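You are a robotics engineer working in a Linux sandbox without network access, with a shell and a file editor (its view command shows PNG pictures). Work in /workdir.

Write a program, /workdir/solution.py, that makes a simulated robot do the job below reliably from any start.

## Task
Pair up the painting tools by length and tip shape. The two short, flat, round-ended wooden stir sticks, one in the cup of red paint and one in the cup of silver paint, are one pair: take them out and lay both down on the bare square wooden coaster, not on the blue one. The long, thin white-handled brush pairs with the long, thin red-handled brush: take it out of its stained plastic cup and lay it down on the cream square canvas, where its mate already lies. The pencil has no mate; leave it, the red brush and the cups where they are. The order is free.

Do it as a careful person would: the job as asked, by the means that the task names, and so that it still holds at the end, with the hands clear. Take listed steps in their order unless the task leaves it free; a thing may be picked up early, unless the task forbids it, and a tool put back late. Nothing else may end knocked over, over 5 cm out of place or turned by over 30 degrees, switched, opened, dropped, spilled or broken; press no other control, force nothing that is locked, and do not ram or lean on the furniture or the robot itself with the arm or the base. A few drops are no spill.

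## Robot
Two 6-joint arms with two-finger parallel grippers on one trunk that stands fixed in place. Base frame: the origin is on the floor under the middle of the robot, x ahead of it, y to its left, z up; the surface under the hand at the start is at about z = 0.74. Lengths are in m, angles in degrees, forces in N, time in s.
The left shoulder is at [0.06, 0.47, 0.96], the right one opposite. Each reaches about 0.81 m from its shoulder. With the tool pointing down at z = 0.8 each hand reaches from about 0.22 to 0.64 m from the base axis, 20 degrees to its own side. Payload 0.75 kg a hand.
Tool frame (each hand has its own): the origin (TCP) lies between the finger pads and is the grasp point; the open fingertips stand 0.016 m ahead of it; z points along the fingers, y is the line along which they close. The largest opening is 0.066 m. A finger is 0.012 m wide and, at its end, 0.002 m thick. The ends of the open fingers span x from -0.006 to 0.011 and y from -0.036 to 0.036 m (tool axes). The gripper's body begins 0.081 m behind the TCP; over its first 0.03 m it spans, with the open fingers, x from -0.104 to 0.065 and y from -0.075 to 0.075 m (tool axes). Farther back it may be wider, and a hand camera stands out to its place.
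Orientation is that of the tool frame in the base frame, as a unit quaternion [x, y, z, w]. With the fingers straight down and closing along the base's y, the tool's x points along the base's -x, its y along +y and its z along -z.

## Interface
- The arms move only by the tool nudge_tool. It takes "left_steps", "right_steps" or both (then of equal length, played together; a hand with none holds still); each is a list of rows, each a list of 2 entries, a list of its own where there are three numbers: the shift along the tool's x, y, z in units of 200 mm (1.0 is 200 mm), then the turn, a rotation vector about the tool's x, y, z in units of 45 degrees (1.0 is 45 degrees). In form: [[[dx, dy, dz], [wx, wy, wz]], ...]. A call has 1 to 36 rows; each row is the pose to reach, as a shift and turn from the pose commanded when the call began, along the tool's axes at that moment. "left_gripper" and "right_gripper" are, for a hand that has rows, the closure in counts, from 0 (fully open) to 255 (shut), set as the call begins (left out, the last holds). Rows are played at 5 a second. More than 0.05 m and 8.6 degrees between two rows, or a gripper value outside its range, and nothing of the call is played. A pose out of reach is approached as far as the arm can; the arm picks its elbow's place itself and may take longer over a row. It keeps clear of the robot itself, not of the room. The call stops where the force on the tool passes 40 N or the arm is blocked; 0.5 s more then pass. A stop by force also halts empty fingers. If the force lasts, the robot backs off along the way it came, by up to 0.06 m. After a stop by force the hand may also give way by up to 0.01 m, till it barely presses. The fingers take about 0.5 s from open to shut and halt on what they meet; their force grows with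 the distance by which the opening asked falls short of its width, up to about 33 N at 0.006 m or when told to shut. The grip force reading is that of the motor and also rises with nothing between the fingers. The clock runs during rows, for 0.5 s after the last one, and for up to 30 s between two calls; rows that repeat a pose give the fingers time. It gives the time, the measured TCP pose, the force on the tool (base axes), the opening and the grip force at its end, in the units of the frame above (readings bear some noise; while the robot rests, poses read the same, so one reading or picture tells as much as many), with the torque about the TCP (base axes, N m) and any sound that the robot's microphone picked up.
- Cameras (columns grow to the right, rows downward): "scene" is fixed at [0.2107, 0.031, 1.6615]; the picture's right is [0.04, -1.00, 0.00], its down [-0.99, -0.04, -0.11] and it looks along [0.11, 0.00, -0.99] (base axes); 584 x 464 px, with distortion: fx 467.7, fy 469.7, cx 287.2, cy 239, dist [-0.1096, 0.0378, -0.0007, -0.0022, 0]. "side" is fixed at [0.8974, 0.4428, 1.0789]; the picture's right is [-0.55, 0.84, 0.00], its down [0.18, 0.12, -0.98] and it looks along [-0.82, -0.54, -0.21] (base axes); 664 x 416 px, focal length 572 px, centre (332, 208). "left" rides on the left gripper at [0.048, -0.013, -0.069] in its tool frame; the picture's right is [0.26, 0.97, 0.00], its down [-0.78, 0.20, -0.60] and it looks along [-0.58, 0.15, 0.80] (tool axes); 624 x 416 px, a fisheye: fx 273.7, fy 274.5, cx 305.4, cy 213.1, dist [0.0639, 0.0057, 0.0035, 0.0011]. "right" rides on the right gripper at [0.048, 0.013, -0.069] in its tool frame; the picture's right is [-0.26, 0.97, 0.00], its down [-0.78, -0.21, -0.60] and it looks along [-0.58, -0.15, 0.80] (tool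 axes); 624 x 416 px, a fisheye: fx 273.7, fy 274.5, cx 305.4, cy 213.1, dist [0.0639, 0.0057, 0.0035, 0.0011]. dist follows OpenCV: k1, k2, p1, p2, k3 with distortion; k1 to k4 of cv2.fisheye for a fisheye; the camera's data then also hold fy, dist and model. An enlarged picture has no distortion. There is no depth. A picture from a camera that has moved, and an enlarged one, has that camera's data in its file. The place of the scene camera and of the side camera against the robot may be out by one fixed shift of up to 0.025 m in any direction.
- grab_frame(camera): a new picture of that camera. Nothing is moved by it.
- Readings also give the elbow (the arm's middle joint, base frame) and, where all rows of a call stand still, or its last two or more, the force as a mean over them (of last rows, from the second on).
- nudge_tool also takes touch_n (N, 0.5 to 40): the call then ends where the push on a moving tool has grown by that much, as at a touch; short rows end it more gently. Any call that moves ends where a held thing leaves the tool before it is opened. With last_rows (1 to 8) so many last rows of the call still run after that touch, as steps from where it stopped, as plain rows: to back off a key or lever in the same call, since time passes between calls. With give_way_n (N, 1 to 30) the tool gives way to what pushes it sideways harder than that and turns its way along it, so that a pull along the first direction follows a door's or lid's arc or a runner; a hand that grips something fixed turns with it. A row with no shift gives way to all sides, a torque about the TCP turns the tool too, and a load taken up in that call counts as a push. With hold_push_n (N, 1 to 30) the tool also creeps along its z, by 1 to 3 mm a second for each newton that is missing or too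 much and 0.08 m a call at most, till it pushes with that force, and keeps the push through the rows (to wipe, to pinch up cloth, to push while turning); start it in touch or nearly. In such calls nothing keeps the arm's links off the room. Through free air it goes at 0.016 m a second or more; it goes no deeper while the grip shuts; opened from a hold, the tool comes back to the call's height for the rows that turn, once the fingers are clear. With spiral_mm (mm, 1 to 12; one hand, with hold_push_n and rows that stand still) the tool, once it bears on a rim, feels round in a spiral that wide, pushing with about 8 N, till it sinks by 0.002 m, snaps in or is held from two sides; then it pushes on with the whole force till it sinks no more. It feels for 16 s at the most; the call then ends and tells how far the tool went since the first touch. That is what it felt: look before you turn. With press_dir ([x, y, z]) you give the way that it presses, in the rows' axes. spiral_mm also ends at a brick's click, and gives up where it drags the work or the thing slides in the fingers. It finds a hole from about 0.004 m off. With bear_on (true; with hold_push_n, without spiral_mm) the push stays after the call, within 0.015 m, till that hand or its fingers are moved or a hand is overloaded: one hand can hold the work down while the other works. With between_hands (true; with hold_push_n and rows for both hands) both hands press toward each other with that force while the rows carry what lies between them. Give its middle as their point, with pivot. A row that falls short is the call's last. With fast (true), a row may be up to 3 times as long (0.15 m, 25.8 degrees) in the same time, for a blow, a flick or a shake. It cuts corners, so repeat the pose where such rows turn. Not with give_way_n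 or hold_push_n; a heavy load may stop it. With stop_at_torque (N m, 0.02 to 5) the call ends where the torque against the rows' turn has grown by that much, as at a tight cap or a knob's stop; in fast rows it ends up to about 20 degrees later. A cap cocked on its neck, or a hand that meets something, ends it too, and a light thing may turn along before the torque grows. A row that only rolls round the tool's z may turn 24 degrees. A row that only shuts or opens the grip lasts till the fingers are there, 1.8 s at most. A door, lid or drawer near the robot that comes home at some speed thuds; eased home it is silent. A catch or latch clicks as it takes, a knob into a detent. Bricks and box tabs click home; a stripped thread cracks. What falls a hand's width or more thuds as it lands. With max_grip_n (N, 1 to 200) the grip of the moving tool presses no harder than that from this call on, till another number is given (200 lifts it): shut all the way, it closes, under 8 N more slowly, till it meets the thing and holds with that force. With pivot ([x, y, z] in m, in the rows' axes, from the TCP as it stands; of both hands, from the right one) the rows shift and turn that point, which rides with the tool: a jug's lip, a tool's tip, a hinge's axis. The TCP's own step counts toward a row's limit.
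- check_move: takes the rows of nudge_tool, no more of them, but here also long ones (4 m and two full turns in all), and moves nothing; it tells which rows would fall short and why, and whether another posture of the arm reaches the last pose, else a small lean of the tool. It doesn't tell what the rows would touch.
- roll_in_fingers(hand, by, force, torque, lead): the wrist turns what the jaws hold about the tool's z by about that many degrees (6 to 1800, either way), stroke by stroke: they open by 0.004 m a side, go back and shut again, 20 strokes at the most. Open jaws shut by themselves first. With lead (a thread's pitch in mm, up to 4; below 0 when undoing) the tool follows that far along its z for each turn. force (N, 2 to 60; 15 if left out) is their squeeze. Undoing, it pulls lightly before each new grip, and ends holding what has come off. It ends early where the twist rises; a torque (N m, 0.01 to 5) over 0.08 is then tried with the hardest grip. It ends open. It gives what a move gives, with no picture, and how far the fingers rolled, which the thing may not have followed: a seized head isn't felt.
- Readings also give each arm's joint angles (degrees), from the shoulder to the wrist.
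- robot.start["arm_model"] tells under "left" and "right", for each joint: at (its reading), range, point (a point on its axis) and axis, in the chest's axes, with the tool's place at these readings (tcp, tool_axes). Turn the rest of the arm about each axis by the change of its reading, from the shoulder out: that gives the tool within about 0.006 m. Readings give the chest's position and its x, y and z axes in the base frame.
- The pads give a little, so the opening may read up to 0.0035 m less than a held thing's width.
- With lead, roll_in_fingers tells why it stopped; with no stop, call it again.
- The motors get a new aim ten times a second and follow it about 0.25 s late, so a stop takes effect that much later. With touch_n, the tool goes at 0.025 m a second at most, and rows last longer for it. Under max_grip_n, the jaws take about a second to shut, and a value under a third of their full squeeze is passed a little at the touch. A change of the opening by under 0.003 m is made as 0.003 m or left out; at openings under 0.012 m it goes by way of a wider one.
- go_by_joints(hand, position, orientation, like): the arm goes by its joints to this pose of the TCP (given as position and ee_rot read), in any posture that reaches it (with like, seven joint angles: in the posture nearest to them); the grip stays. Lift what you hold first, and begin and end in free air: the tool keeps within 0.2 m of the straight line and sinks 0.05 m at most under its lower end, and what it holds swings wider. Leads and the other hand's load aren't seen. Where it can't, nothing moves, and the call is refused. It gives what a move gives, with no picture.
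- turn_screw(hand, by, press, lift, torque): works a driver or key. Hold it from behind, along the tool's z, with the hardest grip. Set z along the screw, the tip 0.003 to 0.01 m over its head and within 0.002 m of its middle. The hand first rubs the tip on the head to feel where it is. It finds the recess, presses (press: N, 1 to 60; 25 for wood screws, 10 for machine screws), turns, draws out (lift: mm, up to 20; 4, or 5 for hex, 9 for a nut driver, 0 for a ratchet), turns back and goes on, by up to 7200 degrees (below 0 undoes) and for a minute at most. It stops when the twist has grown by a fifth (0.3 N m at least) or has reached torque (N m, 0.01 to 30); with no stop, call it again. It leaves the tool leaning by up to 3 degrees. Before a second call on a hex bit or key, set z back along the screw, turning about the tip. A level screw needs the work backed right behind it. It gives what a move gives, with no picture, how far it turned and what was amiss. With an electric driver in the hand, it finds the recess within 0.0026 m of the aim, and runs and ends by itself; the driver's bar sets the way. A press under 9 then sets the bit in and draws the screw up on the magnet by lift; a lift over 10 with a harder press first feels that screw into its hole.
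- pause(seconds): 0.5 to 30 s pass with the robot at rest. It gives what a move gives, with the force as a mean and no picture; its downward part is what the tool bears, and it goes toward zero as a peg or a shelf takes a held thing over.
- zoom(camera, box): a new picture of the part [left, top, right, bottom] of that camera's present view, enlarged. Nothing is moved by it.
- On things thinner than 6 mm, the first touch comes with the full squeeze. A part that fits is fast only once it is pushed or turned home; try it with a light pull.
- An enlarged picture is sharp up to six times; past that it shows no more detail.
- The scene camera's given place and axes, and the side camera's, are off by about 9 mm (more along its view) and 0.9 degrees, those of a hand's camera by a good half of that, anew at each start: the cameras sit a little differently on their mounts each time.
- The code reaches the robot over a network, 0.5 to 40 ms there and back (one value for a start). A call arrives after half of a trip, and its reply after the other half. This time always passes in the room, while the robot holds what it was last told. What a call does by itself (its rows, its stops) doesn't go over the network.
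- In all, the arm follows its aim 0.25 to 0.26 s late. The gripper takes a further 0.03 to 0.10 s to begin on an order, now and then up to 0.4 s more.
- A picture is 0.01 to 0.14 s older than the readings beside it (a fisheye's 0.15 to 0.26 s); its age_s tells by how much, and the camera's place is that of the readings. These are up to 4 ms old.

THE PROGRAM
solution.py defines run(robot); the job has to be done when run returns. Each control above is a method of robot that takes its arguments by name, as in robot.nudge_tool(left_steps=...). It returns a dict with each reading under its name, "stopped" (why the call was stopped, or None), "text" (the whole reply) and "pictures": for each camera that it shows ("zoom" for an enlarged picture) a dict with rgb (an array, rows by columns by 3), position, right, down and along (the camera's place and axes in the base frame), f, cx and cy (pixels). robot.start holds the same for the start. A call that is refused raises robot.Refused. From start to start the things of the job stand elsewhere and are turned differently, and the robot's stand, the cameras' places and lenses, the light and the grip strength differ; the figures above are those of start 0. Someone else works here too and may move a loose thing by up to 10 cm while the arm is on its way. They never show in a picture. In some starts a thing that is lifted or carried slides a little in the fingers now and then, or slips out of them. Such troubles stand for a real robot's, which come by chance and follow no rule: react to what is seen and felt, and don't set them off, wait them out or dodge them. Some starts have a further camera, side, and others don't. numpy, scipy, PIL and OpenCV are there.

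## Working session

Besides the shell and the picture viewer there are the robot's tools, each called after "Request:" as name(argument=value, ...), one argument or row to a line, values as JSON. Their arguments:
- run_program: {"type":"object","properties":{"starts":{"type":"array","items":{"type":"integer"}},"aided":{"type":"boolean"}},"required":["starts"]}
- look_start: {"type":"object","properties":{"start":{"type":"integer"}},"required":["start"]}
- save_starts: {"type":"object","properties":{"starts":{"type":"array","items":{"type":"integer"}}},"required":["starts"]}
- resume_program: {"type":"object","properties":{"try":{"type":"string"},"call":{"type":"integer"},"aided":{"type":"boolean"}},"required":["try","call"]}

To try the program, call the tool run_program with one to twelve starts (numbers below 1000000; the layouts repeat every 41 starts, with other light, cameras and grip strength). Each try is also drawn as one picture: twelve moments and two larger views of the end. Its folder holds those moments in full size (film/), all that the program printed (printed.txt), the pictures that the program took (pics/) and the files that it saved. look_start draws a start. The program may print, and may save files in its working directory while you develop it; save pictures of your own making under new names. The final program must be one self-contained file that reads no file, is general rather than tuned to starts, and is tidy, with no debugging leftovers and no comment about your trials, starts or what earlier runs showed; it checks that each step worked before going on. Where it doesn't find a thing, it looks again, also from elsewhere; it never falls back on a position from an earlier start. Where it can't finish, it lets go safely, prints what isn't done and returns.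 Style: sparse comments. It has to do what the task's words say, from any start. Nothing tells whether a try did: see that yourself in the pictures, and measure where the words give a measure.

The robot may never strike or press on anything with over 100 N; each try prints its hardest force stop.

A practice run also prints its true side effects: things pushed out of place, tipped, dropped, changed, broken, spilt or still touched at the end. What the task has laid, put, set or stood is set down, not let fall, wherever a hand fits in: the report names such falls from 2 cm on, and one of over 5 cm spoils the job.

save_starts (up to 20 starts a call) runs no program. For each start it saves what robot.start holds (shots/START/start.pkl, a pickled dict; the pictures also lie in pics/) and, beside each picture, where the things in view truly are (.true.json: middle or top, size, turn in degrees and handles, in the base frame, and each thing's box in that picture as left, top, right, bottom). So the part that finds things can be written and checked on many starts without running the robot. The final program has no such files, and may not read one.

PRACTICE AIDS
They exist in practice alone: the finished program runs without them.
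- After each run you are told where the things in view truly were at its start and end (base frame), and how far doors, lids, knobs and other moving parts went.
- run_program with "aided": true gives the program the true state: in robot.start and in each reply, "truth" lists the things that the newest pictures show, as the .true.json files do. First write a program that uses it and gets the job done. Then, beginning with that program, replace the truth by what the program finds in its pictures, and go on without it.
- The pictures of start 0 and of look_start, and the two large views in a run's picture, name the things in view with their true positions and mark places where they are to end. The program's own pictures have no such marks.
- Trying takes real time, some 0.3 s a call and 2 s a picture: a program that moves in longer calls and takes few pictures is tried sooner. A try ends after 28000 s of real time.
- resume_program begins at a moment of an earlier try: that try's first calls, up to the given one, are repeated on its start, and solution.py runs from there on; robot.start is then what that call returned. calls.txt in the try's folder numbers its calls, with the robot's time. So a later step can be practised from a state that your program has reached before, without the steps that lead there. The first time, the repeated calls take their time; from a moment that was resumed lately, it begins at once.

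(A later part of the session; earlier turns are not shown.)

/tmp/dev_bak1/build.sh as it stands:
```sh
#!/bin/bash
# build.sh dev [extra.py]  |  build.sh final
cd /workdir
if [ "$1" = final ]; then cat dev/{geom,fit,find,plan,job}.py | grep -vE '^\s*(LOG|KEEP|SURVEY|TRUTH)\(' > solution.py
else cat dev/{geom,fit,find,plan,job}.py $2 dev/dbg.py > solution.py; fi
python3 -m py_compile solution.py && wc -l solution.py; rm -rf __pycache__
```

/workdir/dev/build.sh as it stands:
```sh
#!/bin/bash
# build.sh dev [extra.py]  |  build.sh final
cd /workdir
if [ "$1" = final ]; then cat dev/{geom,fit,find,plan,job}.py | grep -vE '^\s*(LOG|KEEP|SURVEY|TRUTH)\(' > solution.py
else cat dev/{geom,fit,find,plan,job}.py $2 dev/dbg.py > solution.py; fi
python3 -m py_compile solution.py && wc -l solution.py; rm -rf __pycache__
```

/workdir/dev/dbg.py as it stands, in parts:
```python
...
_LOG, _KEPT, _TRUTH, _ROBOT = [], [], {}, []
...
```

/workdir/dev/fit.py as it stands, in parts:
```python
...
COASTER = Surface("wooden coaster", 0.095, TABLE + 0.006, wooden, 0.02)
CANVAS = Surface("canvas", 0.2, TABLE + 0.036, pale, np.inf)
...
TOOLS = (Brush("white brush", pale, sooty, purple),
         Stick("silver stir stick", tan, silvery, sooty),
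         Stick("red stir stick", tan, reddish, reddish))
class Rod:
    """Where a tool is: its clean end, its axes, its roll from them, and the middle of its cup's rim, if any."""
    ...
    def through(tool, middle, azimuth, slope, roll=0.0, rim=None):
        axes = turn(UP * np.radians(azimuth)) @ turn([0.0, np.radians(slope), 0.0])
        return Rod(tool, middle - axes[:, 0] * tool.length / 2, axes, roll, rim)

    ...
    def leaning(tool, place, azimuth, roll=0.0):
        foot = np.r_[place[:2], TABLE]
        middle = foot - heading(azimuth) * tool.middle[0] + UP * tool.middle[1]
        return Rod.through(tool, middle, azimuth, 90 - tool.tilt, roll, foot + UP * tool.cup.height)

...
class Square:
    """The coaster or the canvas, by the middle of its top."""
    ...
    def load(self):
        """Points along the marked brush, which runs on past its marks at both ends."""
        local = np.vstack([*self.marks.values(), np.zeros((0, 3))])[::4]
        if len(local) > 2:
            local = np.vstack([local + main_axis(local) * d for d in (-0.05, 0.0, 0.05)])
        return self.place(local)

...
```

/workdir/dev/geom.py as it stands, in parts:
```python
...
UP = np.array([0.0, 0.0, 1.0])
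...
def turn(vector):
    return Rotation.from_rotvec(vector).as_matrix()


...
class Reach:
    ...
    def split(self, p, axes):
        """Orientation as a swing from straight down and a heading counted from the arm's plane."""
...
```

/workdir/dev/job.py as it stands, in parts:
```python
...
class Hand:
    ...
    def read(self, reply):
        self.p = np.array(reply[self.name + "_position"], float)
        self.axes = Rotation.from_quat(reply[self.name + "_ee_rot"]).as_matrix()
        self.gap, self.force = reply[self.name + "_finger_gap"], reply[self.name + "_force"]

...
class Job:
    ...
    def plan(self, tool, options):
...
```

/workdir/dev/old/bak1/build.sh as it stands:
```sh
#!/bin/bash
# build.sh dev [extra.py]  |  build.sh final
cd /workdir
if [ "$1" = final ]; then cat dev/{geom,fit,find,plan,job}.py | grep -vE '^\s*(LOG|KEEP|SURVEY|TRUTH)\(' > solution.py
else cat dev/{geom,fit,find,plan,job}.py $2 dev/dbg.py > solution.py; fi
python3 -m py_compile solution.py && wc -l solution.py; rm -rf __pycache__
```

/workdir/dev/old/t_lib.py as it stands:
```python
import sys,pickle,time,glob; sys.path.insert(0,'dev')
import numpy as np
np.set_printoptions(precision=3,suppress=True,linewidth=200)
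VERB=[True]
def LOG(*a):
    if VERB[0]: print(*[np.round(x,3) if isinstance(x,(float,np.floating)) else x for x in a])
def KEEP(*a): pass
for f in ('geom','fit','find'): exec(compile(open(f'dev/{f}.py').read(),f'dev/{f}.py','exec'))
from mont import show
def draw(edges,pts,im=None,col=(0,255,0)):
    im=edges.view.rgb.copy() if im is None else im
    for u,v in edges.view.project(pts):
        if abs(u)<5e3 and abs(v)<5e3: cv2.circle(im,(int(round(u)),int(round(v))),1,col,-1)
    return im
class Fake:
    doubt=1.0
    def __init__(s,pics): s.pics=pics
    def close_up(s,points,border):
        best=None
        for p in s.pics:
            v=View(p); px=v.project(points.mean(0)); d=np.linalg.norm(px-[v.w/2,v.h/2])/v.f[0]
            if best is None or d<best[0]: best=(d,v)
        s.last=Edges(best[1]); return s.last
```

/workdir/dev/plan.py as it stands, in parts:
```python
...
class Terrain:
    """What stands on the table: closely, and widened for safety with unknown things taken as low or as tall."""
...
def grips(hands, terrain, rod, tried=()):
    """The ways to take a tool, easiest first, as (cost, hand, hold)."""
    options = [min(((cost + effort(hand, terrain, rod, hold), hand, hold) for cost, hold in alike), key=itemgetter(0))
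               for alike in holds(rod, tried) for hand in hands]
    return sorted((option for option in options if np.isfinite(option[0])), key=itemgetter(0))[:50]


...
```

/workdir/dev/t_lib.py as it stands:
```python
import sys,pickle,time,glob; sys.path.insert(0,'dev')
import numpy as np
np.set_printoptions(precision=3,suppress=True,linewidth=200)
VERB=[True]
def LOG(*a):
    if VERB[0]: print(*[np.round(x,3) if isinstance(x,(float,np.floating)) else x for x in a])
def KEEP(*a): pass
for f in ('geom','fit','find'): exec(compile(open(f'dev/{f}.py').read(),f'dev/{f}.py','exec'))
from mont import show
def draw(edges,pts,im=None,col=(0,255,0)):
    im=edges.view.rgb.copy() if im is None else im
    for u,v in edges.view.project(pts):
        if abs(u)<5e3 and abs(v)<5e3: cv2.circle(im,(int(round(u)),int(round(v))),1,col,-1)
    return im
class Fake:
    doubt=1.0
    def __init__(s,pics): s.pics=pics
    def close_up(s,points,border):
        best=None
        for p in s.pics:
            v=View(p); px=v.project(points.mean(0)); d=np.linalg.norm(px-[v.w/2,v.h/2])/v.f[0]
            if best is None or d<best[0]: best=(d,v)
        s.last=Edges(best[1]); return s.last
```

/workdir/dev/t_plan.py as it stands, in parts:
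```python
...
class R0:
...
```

```bash
cd /workdir && cat > dev/t_reach2.py <<'E'
exec(open('dev/t_plan.py').read().split('def job_at')[0])
VERB[0]=False
def make(dx,dy,c,yaw=20):
    job=Job(R0); lay=job.layout; o=np.array([dx,dy,0])
    for tool,p,az in ((TOOLS[0],(0.48,0.1),-160),(TOOLS[1],(0.33,-0.16),101),(TOOLS[2],(0.31,0.0),45)):
        rod=Rod.leaning(tool,np.r_[p,0]+o,az); lay.rods[tool]=rod; lay.cups.append(rod.rim)
    marks={reddish:np.c_[np.linspace(0.02,0.09,40),np.zeros((40,2))],sooty:np.c_[np.linspace(-0.005,0.02,12),np.zeros((12,2))]}
    lay.squares[CANVAS]=Square(CANVAS,np.array([0.31,0.2,CANVAS.top])+o,np.eye(3),marks)
    lay.squares[COASTER]=Square(COASTER,np.r_[c,COASTER.top],turn(UP*np.radians(yaw)))
    return job
def pl(job,tool):
    p=job.plan(tool,grips(job.hands,Terrain(job.layout,tool),job.layout.rods[tool]))
    if p: job.layout.rods[tool]=Rod.through(tool,p.spot,p.azimuth,0)
    return '%4.1f%s%2d/%3d/%3d'%(p.cost,p.hand.name[0],p.hold.angle,p.hold.cant,p.dip) if p else '  --none--     '
for dx,dy in ((0.05,-0.05),(0.08,-0.08),(0.05,-0.1),(0.1,0.0),(-0.05,0)):
    job=make(dx,dy,(0.55,-0.15)); t=time.time(); print(dx,dy,pl(job,TOOLS[0]),round(time.time()-t,1))
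for dx,dy in ((0.05,-0.05),(0.05,0.05),(0,0.1)):
  print(dx,dy)
  for x in (0.58,0.61,0.64):
    row=[]
    for y in (-0.1,-0.05,0.0,0.05):
        job=make(dx,dy,(x,y)); job.layout.rods.pop(TOOLS[0])
        row.append(pl(job,TOOLS[1])+' '+pl(job,TOOLS[2]))
    print(x,' | '.join(row))
E
time python3 dev/t_reach2.py; python3 - <<'E'
import json,glob
seen={}
for f in glob.glob('/workdir/shots/*/pics/*scene.true.json'):
    n=int(f.split('/')[3]); t=json.load(open(f)); t=t if isinstance(t,list) else t['things']
    c=[x['centre'][:2] for x in t if x['name']=='square coaster']
    if c: seen[n%41]=c[0]
print(sorted(seen.values()))
E
```

```text
0.05 -0.05  1.1l70/ 15/  0 0.2
0.08 -0.08  3.0l70/ 30/  0 0.2
0.05 -0.1  2.7r74/-15/  0 0.2
0.1 0.0  1.2l70/ 15/  0 0.2
-0.05 0  0.4l62/  0/  0 0.2
0.05 -0.05
0.58  0.6r58/  0/  0  0.6r50/  0/  0 |  0.6r58/  0/  0  0.6r50/  0/  0 |  1.0r50/  0/  0  0.6r50/  0/  0 |  8.8r42/  0/  0  4.3r42/  0/  0
0.61  0.6r58/  0/  0  0.6r50/  0/  0 |  0.6r54/  0/  0  0.6r50/  0/  0 |  2.5r46/  0/  0  1.4r46/  0/  0 | 21.9r30/  0/  0 11.8r34/  0/  0
0.64  0.6r54/  0/  0  0.6r50/  0/  0 |  2.0r50/  0/  0  1.2r50/  0/  0 |  6.9r42/  0/  0  3.9r38/  0/  0 |   --none--      31.2l66/  0/-10
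0.05 0.05
0.58  3.5r58/  0/  0  3.5r34/  0/  8 |  3.5r58/  0/  0  3.5r34/  0/  8 |  4.1r50/  0/  0  3.9r34/  0/  8 |  6.4r46/  0/  0  4.4r34/  0/  8
0.61  3.5r58/  0/  0  3.5r34/  0/  8 |  3.8r54/  0/  0  3.7r34/  0/  8 |  4.9r46/  0/  0  3.9r34/  0/  8 | 10.8r34/  0/  0  5.5r34/  0/  0
0.64  3.7r54/  0/  0  3.6r34/  0/  8 |  4.6r50/  0/  0  3.9r34/  0/  8 |  8.2r42/  0/  0  5.1r34/  0/  0 |   --none--      18.7l-46/  0/  0
0 0.1
0.58  4.8r58/  0/  0  4.8r30/  0/  8 |  4.8r58/  0/  0  4.8r30/  0/  8 |  3.1l62/  0/ -5  0.6l50/  0/  0 |  1.1l62/  0/  0  0.4l58/  0/  0
0.61  4.8r58/  0/  0  4.8r30/  0/  8 |  5.3r50/  0/  0  5.1r30/  0/  8 |  6.5r46/  0/  0  5.3r30/  0/  8 |  2.3l62/  0/  0  0.5l54/  0/  0
0.64  5.0r54/  0/  0  4.9r30/  0/  8 |  6.3r46/  0/  0  5.3r30/  0/  8 |  9.4r42/  0/  0  6.3r30/  0/  8 |  5.5l58/  0/ -5  1.1l50/  0/  0
[[0.451, -0.039], [0.452, -0.058], [0.459, -0.012], [0.462, 0.066], [0.466, 0.076], [0.477, -0.005], [0.492, -0.013], [0.496, -0.013], [0.499, 0.035], [0.501, -0.132], [0.506, -0.023], [0.507, 0.059], [0.508, -0.066], [0.51, -0.049], [0.513, -0.023], [0.516, -0.047], [0.531, -0.135], [0.537, -0.028], [0.548, 0.002], [0.552, 0.038], [0.564, -0.01], [0.567, -0.103], [0.571, -0.049], [0.572, -0.005], [0.579, -0.06], [0.58, -0.033], [0.586, -0.014], [0.593, -0.097], [0.594, -0.172], [0.598, -0.023]]
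real	0m40.:00s
user	0m39.970s
sys	0m0.129s
```

```bash
cd /workdir && cat > dev/cants.py <<'E'


_holds = holds


def holds(rod, tried):
    out = _holds(rod, tried)
    if rod.standing and not rod.tool.flat:
        k = int(_ROBOT[0].start['left_position'][0] * 1e4) % 4
        keep = [lambda h: abs(h.cant) == 15 and h.angle >= 70, lambda h: abs(h.cant) == 30 and h.angle >= 74,
                lambda h: abs(h.cant) == 15 and h.angle >= 90, lambda h: abs(h.cant) == 30 and h.angle >= 86][k]
        out = [[o for o in alike if keep(o[1])] for alike in out]
        out = [alike for alike in out if alike]
    return out
E
dev/build.sh dev dev/cants.py
```

```text
1781 solution.py
```

Request:
run_program(
  starts=[2,3,8,23,44,49],
)

```text
start 2: the program ran to its end; ended at 165 s after 113 calls; force stops 0; side effects: none; picture: runs/047_start2/film.png
truly, at the start (base frame, m): red stir stick middle [0.346, -0.011, 0.791], turned -45.0 degrees; square coaster middle [0.598, -0.023, 0.743], turned 163.0 degrees; silver stir stick middle [0.383, -0.177, 0.791], turned 11.0 degrees; art brush middle [0.554, 0.108, 0.814], turned 110.0 degrees; stretched canvas middle [0.36, 0.2, 0.758], turned -90.0 degrees; silver paint cup middle [0.38, -0.16, 0.768], turned -90.0 degrees; red paint cup middle [0.36, 0.0, 0.768], turned -30.0 degrees; pencil middle [0.35, -0.25, 0.744], turned -90.0 degrees; craft brush middle [0.398, 0.2, 0.78], turned -90.0 degrees; sponge middle [0.545, -0.275, 0.756]; stained cup middle [0.53, 0.1, 0.771], turned -90.0 degrees; gold paint flip lid middle [0.582, 0.296, 0.836], turned to -0.0 degrees (shut 0.0, open 150.0)
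truly, at the end (base frame, m): red stir stick middle [0.604, -0.019, 0.747], turned -74.0 degrees; square coaster middle [0.6, -0.022, 0.743], turned 163.0 degrees; silver stir stick middle [0.609, -0.038, 0.747], turned -73.0 degrees; art brush middle [0.354, 0.164, 0.78], turned 80.0 degrees; stretched canvas middle [0.36, 0.2, 0.758], turned -90.0 degrees; kitchen scale tare button middle [0.508, -0.49, 0.759], slid to -0.0 (shut 0.0, open 0.002); white paint flip lid middle [0.551, -0.75, 0.836], turned to -0.0 degrees (shut 0.0, open 150.0); white paint cap middle [0.551, -0.75, 0.824], turned -101.0 degrees; black paint bottle middle [0.505, -0.785, 0.784], turned -115.0 degrees; blue paint flip lid middle [0.597, -0.715, 0.836], turned to -0.0 degrees (shut 0.0, open 150.0); blue paint cap middle [0.597, -0.715, 0.824], turned -87.0 degrees; round blank middle [0.555, -0.605, 0.743], turned -90.0 degrees; white paint bottle middle [0.551, -0.75, 0.784], turned -101.0 degrees; blue paint bottle middle [0.597, -0.715, 0.784], turned -87.0 degrees; kitchen scale middle [0.573, -0.445, 0.749], turned -90.0 degrees
truly, parts that move: gold paint flip lid turns from 0 (shut) to 150 (open) degrees: -0 at the start, -0 to -0 on the way, -0 at the end; black paint flip lid turns from 0 (shut) to 150 (open) degrees: -0 at the start, -0 to -0 on the way, -0 at the end; kitchen scale tare button slides from 0 (shut) to 2 (open) mm: -0 at the start, -0 to -0 on the way, -0 at the end; white paint flip lid turns from 0 (shut) to 150 (open) degrees: -0 at the start, -0 to -0 on the way, -0 at the end; pearl paint flip lid turns from 0 (shut) to 150 (open) degrees: -0 at the start, -0 to -0 on the way, -0 at the end; blue paint flip lid turns from 0 (shut) to 150 (open) degrees: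 -0 at the start, -0 to -0 on the way, -0 at the end

start 3: the program ran to its end; ended at 154 s after 103 calls; force stops 0; side effects: none; picture: runs/047_start3/film.png
truly, at the start (base frame, m): red stir stick middle [0.346, -0.011, 0.791], turned -45.0 degrees; square coaster middle [0.564, -0.01, 0.743], turned -134.0 degrees; silver stir stick middle [0.383, -0.177, 0.791], turned 11.0 degrees; art brush middle [0.554, 0.108, 0.814], turned 110.0 degrees; stretched canvas middle [0.36, 0.2, 0.758], turned -90.0 degrees; craft brush middle [0.398, 0.2, 0.78], turned -90.0 degrees; red paint cup middle [0.36, 0.0, 0.768], turned -30.0 degrees; silver paint cup middle [0.38, -0.16, 0.768], turned -90.0 degrees; stained cup middle [0.53, 0.1, 0.771], turned -90.0 degrees; pencil middle [0.35, -0.25, 0.744], turned -90.0 degrees; gold paint flip lid middle [0.582, 0.296, 0.836], turned to -0.0 degrees (shut 0.0, open 150.0); gold paint cap middle [0.582, 0.296, 0.824], turned -1.0 degrees; gold paint bottle middle [0.582, 0.296, 0.784], turned -1.0 degrees; sponge middle [0.545, -0.275, 0.756]; pearl paint flip lid middle [0.607, 0.352, 0.836], turned to -0.0 degrees (shut 0.0, open 150.0); pearl paint cap middle [0.607, 0.352, 0.824], turned -5.0 degrees
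truly, at the end (base frame, m): red stir stick middle [0.566, 0.005, 0.747], turned -71.0 degrees; square coaster middle [0.564, -0.014, 0.743], turned -133.0 degrees; silver stir stick middle [0.574, -0.019, 0.747], turned -70.0 degrees; art brush middle [0.347, 0.164, 0.78], turned 71.0 degrees; stretched canvas middle [0.36, 0.198, 0.758], turned -90.0 degrees; black paint flip lid middle [0.505, -0.785, 0.836], turned to -0.0 degrees (shut 0.0, open 150.0); kitchen scale tare button middle [0.508, -0.49, 0.759], slid to -0.0 (shut 0.0, open 0.002); black paint cap middle [0.505, -0.785, 0.824], turned -115.0 degrees; white paint flip lid middle [0.551, -0.75, 0.836], turned to -0.0 degrees (shut 0.0, open 150.0); white paint cap middle [0.551, -0.75, 0.824], turned -101.0 degrees; blue paint flip lid middle [0.597, -0.715, 0.836], turned to -0.0 degrees (shut 0.0, open 150.0); black paint bottle middle [0.505, -0.785, 0.784], turned -115.0 degrees; round blank middle [0.555, -0.605, 0.743], turned -90.0 degrees; blue paint cap middle [0.597, -0.715, 0.824], turned -87.0 degrees; white paint bottle middle [0.551, -0.75, 0.784], turned -101.0 degrees; kitchen scale middle [0.573, -0.445, 0.749], turned -90.0 degrees
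truly, parts that move: gold paint flip lid turns from 0 (shut) to 150 (open) degrees: -0 at the start, -0 to -0 on the way, -0 at the end; pearl paint flip lid turns from 0 (shut) to 150 (open) degrees: -0 at the start, -0 to -0 on the way, -0 at the end; black paint flip lid turns from 0 (shut) to 150 (open) degrees: -0 at the start, -0 to -0 on the way, -0 at the end; kitchen scale tare button slides from 0 (shut) to 2 (open) mm: -0 at the start, -0 to -0 on the way, -0 at the end; white paint flip lid turns from 0 (shut) to 150 (open) degrees: -0 at the start, -0 to -0 on the way, -0 at the end; blue paint flip lid turns from 0 (shut) to 150 (open) degrees: -0 at the start, -0 to -0 on the way, -0 at the end

start 8: the program ran to its end; ended at 151 s after 100 calls; force stops 0; side effects: none; picture: runs/047_start8/film.png
truly, at the start (base frame, m): red stir stick middle [0.346, -0.011, 0.791], turned -45.0 degrees; square coaster middle [0.567, -0.103, 0.743], turned -15.0 degrees; silver stir stick middle [0.383, -0.177, 0.791], turned 11.0 degrees; art brush middle [0.554, 0.108, 0.814], turned 110.0 degrees; stretched canvas middle [0.36, 0.2, 0.758], turned -90.0 degrees; craft brush middle [0.398, 0.2, 0.78], turned -90.0 degrees; red paint cup middle [0.36, 0.0, 0.768], turned -30.0 degrees; silver paint cup middle [0.38, -0.16, 0.768], turned -90.0 degrees; stained cup middle [0.53, 0.1, 0.771], turned -90.0 degrees; gold paint flip lid middle [0.582, 0.296, 0.836], turned to -0.0 degrees (shut 0.0, open 150.0); pencil middle [0.35, -0.25, 0.744], turned -90.0 degrees; gold paint cap middle [0.582, 0.296, 0.824], turned -1.0 degrees; gold paint bottle middle [0.582, 0.296, 0.784], turned -1.0 degrees; pearl paint flip lid middle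 [0.607, 0.352, 0.836], turned to -0.0 degrees (shut 0.0, open 150.0); pearl paint cap middle [0.607, 0.352, 0.824], turned -5.0 degrees; pearl paint bottle middle [0.607, 0.352, 0.784], turned -5.0 degrees
truly, at the end (base frame, m): red stir stick middle [0.564, -0.092, 0.747], turned -100.0 degrees; square coaster middle [0.565, -0.099, 0.743], turned -16.0 degrees; silver stir stick middle [0.559, -0.115, 0.747], turned -101.0 degrees; art brush middle [0.348, 0.162, 0.78], turned 74.0 degrees; stretched canvas middle [0.36, 0.197, 0.758], turned -90.0 degrees; kitchen scale tare button middle [0.508, -0.49, 0.759], slid to -0.0 (shut 0.0, open 0.002); white paint flip lid middle [0.551, -0.75, 0.836], turned to -0.0 degrees (shut 0.0, open 150.0); white paint cap middle [0.551, -0.75, 0.824], turned -101.0 degrees; black paint bottle middle [0.505, -0.785, 0.784], turned -115.0 degrees; blue paint flip lid middle [0.597, -0.715, 0.836], turned to -0.0 degrees (shut 0.0, open 150.0); round blank middle [0.555, -0.605, 0.743], turned -90.0 degrees; blue paint cap middle [0.597, -0.715, 0.824], turned -87.0 degrees; white paint bottle middle [0.551, -0.75, 0.784], turned -101.0 degrees; blue paint bottle middle [0.597, -0.715, 0.784], turned -87.0 degrees; kitchen scale middle [0.573, -0.445, 0.749], turned -90.0 degrees
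truly, parts that move: gold paint flip lid turns from 0 (shut) to 150 (open) degrees: -0 at the start, -0 to -0 on the way, -0 at the end; pearl paint flip lid turns from 0 (shut) to 150 (open) degrees: -0 at the start, -0 to -0 on the way, -0 at the end; black paint flip lid turns from 0 (shut) to 150 (open) degrees: -0 at the start, -0 to -0 on the way, -0 at the end; kitchen scale tare button slides from 0 (shut) to 2 (open) mm: -0 at the start, -0 to -0 on the way, -0 at the end; white paint flip lid turns from 0 (shut) to 150 (open) degrees: -0 at the start, -0 to -0 on the way, -0 at the end; blue paint flip lid turns from 0 (shut) to 150 (open) degrees: -0 at the start, -0 to -0 on the way, -0 at the end

start 23: the program ran to its end; ended at 153 s after 103 calls; force stops 0; side effects: none; picture: runs/047_start23/film.png
truly, at the start (base frame, m): red stir stick middle [0.296, -0.061, 0.791], turned -45.0 degrees; square coaster middle [0.594, -0.172, 0.743], turned -120.0 degrees; silver stir stick middle [0.333, -0.227, 0.791], turned 11.0 degrees; art brush middle [0.504, 0.058, 0.814], turned 110.0 degrees; stretched canvas middle [0.31, 0.15, 0.758], turned -90.0 degrees; craft brush middle [0.347, 0.15, 0.78], turned -90.0 degrees; red paint cup middle [0.31, -0.05, 0.768], turned -30.0 degrees; silver paint cup middle [0.33, -0.21, 0.768], turned -90.0 degrees; pencil middle [0.3, -0.3, 0.744], turned -90.0 degrees; stained cup middle [0.48, 0.05, 0.771], turned -90.0 degrees; sponge middle [0.495, -0.325, 0.756]; gold paint flip lid middle [0.532, 0.246, 0.836], turned to -0.0 degrees (shut 0.0, open 150.0); gold paint cap middle [0.532, 0.246, 0.824], turned -1.0 degrees; sanding block middle [0.595, -0.325, 0.755], turned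 -86.0 degrees; gold paint bottle middle [0.532, 0.246, 0.784], turned -1.0 degrees; pearl paint flip lid middle [0.557, 0.302, 0.836], turned to -0.0 degrees (shut 0.0, open 150.0)
truly, at the end (base frame, m): red stir stick middle [0.589, -0.153, 0.747], turned -100.0 degrees; square coaster middle [0.592, -0.169, 0.743], turned -121.0 degrees; silver stir stick middle [0.58, -0.18, 0.747], turned -103.0 degrees; art brush middle [0.309, 0.109, 0.78], turned 87.0 degrees; stretched canvas middle [0.31, 0.15, 0.758], turned -90.0 degrees; kitchen scale tare button middle [0.458, -0.54, 0.759], slid to -0.0 (shut 0.0, open 0.002); black paint flip lid middle [0.455, -0.835, 0.836], turned to -0.0 degrees (shut 0.0, open 150.0); white paint flip lid middle [0.501, -0.8, 0.836], turned to -0.0 degrees (shut 0.0, open 150.0); black paint cap middle [0.455, -0.835, 0.824], turned -115.0 degrees; white paint cap middle [0.501, -0.8, 0.824], turned -101.0 degrees; round blank middle [0.505, -0.655, 0.743], turned -90.0 degrees; blue paint flip lid middle [0.547, -0.765, 0.836], turned to -0.0 degrees (shut 0.0, open 150.0); kitchen scale middle [0.523, -0.495, 0.749], turned -90.0 degrees; blue paint cap middle [0.547, -0.765, 0.824], turned -87.0 degrees; pencil middle [0.3, -0.3, 0.744], turned -90.0 degrees; black paint bottle middle [0.455, -0.835, 0.784], turned -115.0 degrees
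truly, parts that move: gold paint flip lid turns from 0 (shut) to 150 (open) degrees: -0 at the start, -0 to -0 on the way, -0 at the end; pearl paint flip lid turns from 0 (shut) to 150 (open) degrees: -0 at the start, -0 to -0 on the way, -0 at the end; kitchen scale tare button slides from 0 (shut) to 2 (open) mm: -0 at the start, -0 to -0 on the way, -0 at the end; black paint flip lid turns from 0 (shut) to 150 (open) degrees: -0 at the start, -0 to -0 on the way, -0 at the end; white paint flip lid turns from 0 (shut) to 150 (open) degrees: -0 at the start, -0 to -0 on the way, -0 at the end; blue paint flip lid turns from 0 (shut) to 150 (open) degrees: -0 at the start, -0 to -0 on the way, -0 at the end

start 44: the program ran to its end; ended at 152 s after 101 calls; force stops 0; side effects: none; picture: runs/047_start44/film.png
truly, at the start (base frame, m): red stir stick middle [0.346, -0.011, 0.791], turned -45.0 degrees; square coaster middle [0.564, -0.01, 0.743], turned -134.0 degrees; silver stir stick middle [0.383, -0.177, 0.791], turned 11.0 degrees; art brush middle [0.554, 0.108, 0.814], turned 110.0 degrees; stretched canvas middle [0.36, 0.2, 0.758], turned -90.0 degrees; silver paint cup middle [0.38, -0.16, 0.768], turned -90.0 degrees; red paint cup middle [0.36, 0.0, 0.768], turned -30.0 degrees; craft brush middle [0.398, 0.2, 0.78], turned -90.0 degrees; pencil middle [0.35, -0.25, 0.744], turned -90.0 degrees; stained cup middle [0.53, 0.1, 0.771], turned -90.0 degrees; gold paint flip lid middle [0.582, 0.296, 0.836], turned to -0.0 degrees (shut 0.0, open 150.0); sponge middle [0.545, -0.275, 0.756]; gold paint cap middle [0.582, 0.296, 0.824], turned -1.0 degrees; gold paint bottle middle [0.582, 0.296, 0.784], turned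 -1.0 degrees; pearl paint flip lid middle [0.607, 0.352, 0.836], turned to -0.0 degrees (shut 0.0, open 150.0); pearl paint cap middle [0.607, 0.352, 0.824], turned -5.0 degrees
truly, at the end (base frame, m): red stir stick middle [0.577, -0.013, 0.747], turned -28.0 degrees; square coaster middle [0.565, -0.011, 0.743], turned -134.0 degrees; silver stir stick middle [0.558, 0.002, 0.747], turned -31.0 degrees; art brush middle [0.352, 0.152, 0.78], turned -90.0 degrees; stretched canvas middle [0.36, 0.198, 0.758], turned -90.0 degrees; black paint flip lid middle [0.505, -0.785, 0.836], turned to -0.0 degrees (shut 0.0, open 150.0); kitchen scale tare button middle [0.508, -0.49, 0.759], slid to -0.0 (shut 0.0, open 0.002); black paint cap middle [0.505, -0.785, 0.824], turned -115.0 degrees; white paint flip lid middle [0.551, -0.75, 0.836], turned to -0.0 degrees (shut 0.0, open 150.0); white paint cap middle [0.551, -0.75, 0.824], turned -101.0 degrees; blue paint flip lid middle [0.597, -0.715, 0.836], turned to -0.0 degrees (shut 0.0, open 150.0); black paint bottle middle [0.505, -0.785, 0.784], turned -115.0 degrees; round blank middle [0.555, -0.605, 0.743], turned -90.0 degrees; blue paint cap middle [0.597, -0.715, 0.824], turned -87.0 degrees; white paint bottle middle [0.551, -0.75, 0.784], turned -101.0 degrees; kitchen scale middle [0.573, -0.445, 0.749], turned -90.0 degrees
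truly, parts that move: gold paint flip lid turns from 0 (shut) to 150 (open) degrees: -0 at the start, -0 to -0 on the way, -0 at the end; pearl paint flip lid turns from 0 (shut) to 150 (open) degrees: -0 at the start, -0 to -0 on the way, -0 at the end; black paint flip lid turns from 0 (shut) to 150 (open) degrees: -0 at the start, -0 to -0 on the way, -0 at the end; kitchen scale tare button slides from 0 (shut) to 2 (open) mm: -0 at the start, -0 to -0 on the way, -0 at the end; white paint flip lid turns from 0 (shut) to 150 (open) degrees: -0 at the start, -0 to -0 on the way, -0 at the end; blue paint flip lid turns from 0 (shut) to 150 (open) degrees: -0 at the start, -0 to -0 on the way, -0 at the end

start 49: the program ran to its end; ended at 160 s after 109 calls; force stops 0; side effects: none; picture: runs/047_start49/film.png
truly, at the start (base frame, m): red stir stick middle [0.346, -0.011, 0.791], turned -45.0 degrees; square coaster middle [0.567, -0.103, 0.743], turned -15.0 degrees; silver stir stick middle [0.383, -0.177, 0.791], turned 11.0 degrees; art brush middle [0.554, 0.108, 0.814], turned 110.0 degrees; stretched canvas middle [0.36, 0.2, 0.758], turned -90.0 degrees; craft brush middle [0.397, 0.2, 0.78], turned -90.0 degrees; gold paint flip lid middle [0.582, 0.296, 0.836], turned to -0.0 degrees (shut 0.0, open 150.0); gold paint cap middle [0.582, 0.296, 0.824], turned -1.0 degrees; stained cup middle [0.53, 0.1, 0.771], turned -90.0 degrees; red paint cup middle [0.36, 0.0, 0.768], turned -30.0 degrees; silver paint cup middle [0.38, -0.16, 0.768], turned -90.0 degrees; gold paint bottle middle [0.582, 0.296, 0.784], turned -1.0 degrees; pearl paint flip lid middle [0.607, 0.352, 0.836], turned to -0.0 degrees (shut 0.0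, open 150.0); pearl paint cap middle [0.607, 0.352, 0.824], turned -5.0 degrees; pearl paint bottle middle [0.607, 0.352, 0.784], turned -5.0 degrees; pencil middle [0.35, -0.25, 0.744], turned -90.0 degrees
truly, at the end (base frame, m): red stir stick middle [0.571, -0.086, 0.747], turned -96.0 degrees; square coaster middle [0.564, -0.1, 0.743], turned -15.0 degrees; silver stir stick middle [0.554, -0.114, 0.747], turned -98.0 degrees; art brush middle [0.371, 0.243, 0.78], turned 99.0 degrees; stretched canvas middle [0.359, 0.199, 0.758], turned -90.0 degrees; black paint flip lid middle [0.505, -0.785, 0.836], turned to -0.0 degrees (shut 0.0, open 150.0); black paint cap middle [0.505, -0.785, 0.824], turned -115.0 degrees; kitchen scale tare button middle [0.508, -0.49, 0.759], slid to -0.0 (shut 0.0, open 0.002); white paint flip lid middle [0.551, -0.75, 0.836], turned to -0.0 degrees (shut 0.0, open 150.0); white paint cap middle [0.551, -0.75, 0.824], turned -101.0 degrees; black paint bottle middle [0.505, -0.785, 0.784], turned -115.0 degrees; blue paint flip lid middle [0.597, -0.715, 0.836], turned to -0.0 degrees (shut 0.0, open 150.0); round blank middle [0.555, -0.605, 0.743], turned -90.0 degrees; blue paint cap middle [0.597, -0.715, 0.824], turned -87.0 degrees; white paint bottle middle [0.551, -0.75, 0.784], turned -101.0 degrees; blue paint bottle middle [0.597, -0.715, 0.784], turned -87.0 degrees
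truly, parts that move: gold paint flip lid turns from 0 (shut) to 150 (open) degrees: -0 at the start, -0 to -0 on the way, -0 at the end; pearl paint flip lid turns from 0 (shut) to 150 (open) degrees: -0 at the start, -0 to -0 on the way, -0 at the end; black paint flip lid turns from 0 (shut) to 150 (open) degrees: -0 at the start, -0 to -0 on the way, -0 at the end; kitchen scale tare button slides from 0 (shut) to 2 (open) mm: -0 at the start, -0 to -0 on the way, -0 at the end; blue paint flip lid turns from 0 (shut) to 150 (open) degrees: -0 at the start, -0 to -0 on the way, -0 at the end; white paint flip lid turns from 0 (shut) to 150 (open) degrees: -0 at the start, -0 to -0 on the way, -0 at the end
```

```bash
cd /workdir && ls dev && cat dev/build.sh && dev/build.sh final && wc -l solution.py && awk 'length>120' solution.py | wc -l && python3 -m pyflakes solution.py 2>&1 | head
```

```text
a.txt
b.txt
base0.py
build.sh
cants.py
cupt.py
dbg.py
dims.py
drops.py
exp2.py
exp3.py
exp6.py
find.py
fing.py
fing2.py
fit.py
flips.py
geom.py
hov.py
hovs.py
ident.py
ident0.pkl
ident1.pkl
ident10.pkl
ident15.pkl
ident2.pkl
ident4.pkl
job.py
lg.sh
m1.png
m2.png
mont.py
mounts.pkl
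old
plan.py
rolls.py
sm.py
sq_stats.py
st_stats.py
stat.py
sub.py
sv.py
t_cupmove.py
t_cups.py
t_down.py
t_edge.py
t_first.py
t_fit.py
t_hov2.py
t_hov3.py
t_hov4.py
t_hover.py
t_laid.py
t_lay.py
t_lib.py
t_off.py
t_plan.py
t_reach.py
t_reach2.py
t_roll.py
t_rough.py
t_scene.py
t_seek.py
t_x.py
v.py
#!/bin/bash
# build.sh dev [extra.py]  |  build.sh final
cd /workdir
if [ "$1" = final ]; then cat dev/{geom,fit,find,plan,job}.py | grep -vE '^\s*(LOG|KEEP|SURVEY|TRUTH)\(' > solution.py
else cat dev/{geom,fit,find,plan,job}.py $2 dev/dbg.py > solution.py; fi
python3 -m py_compile solution.py && wc -l solution.py; rm -rf __pycache__
1676 solution.py
1676 solution.py
0
python3.13: No module named pyflakes
```

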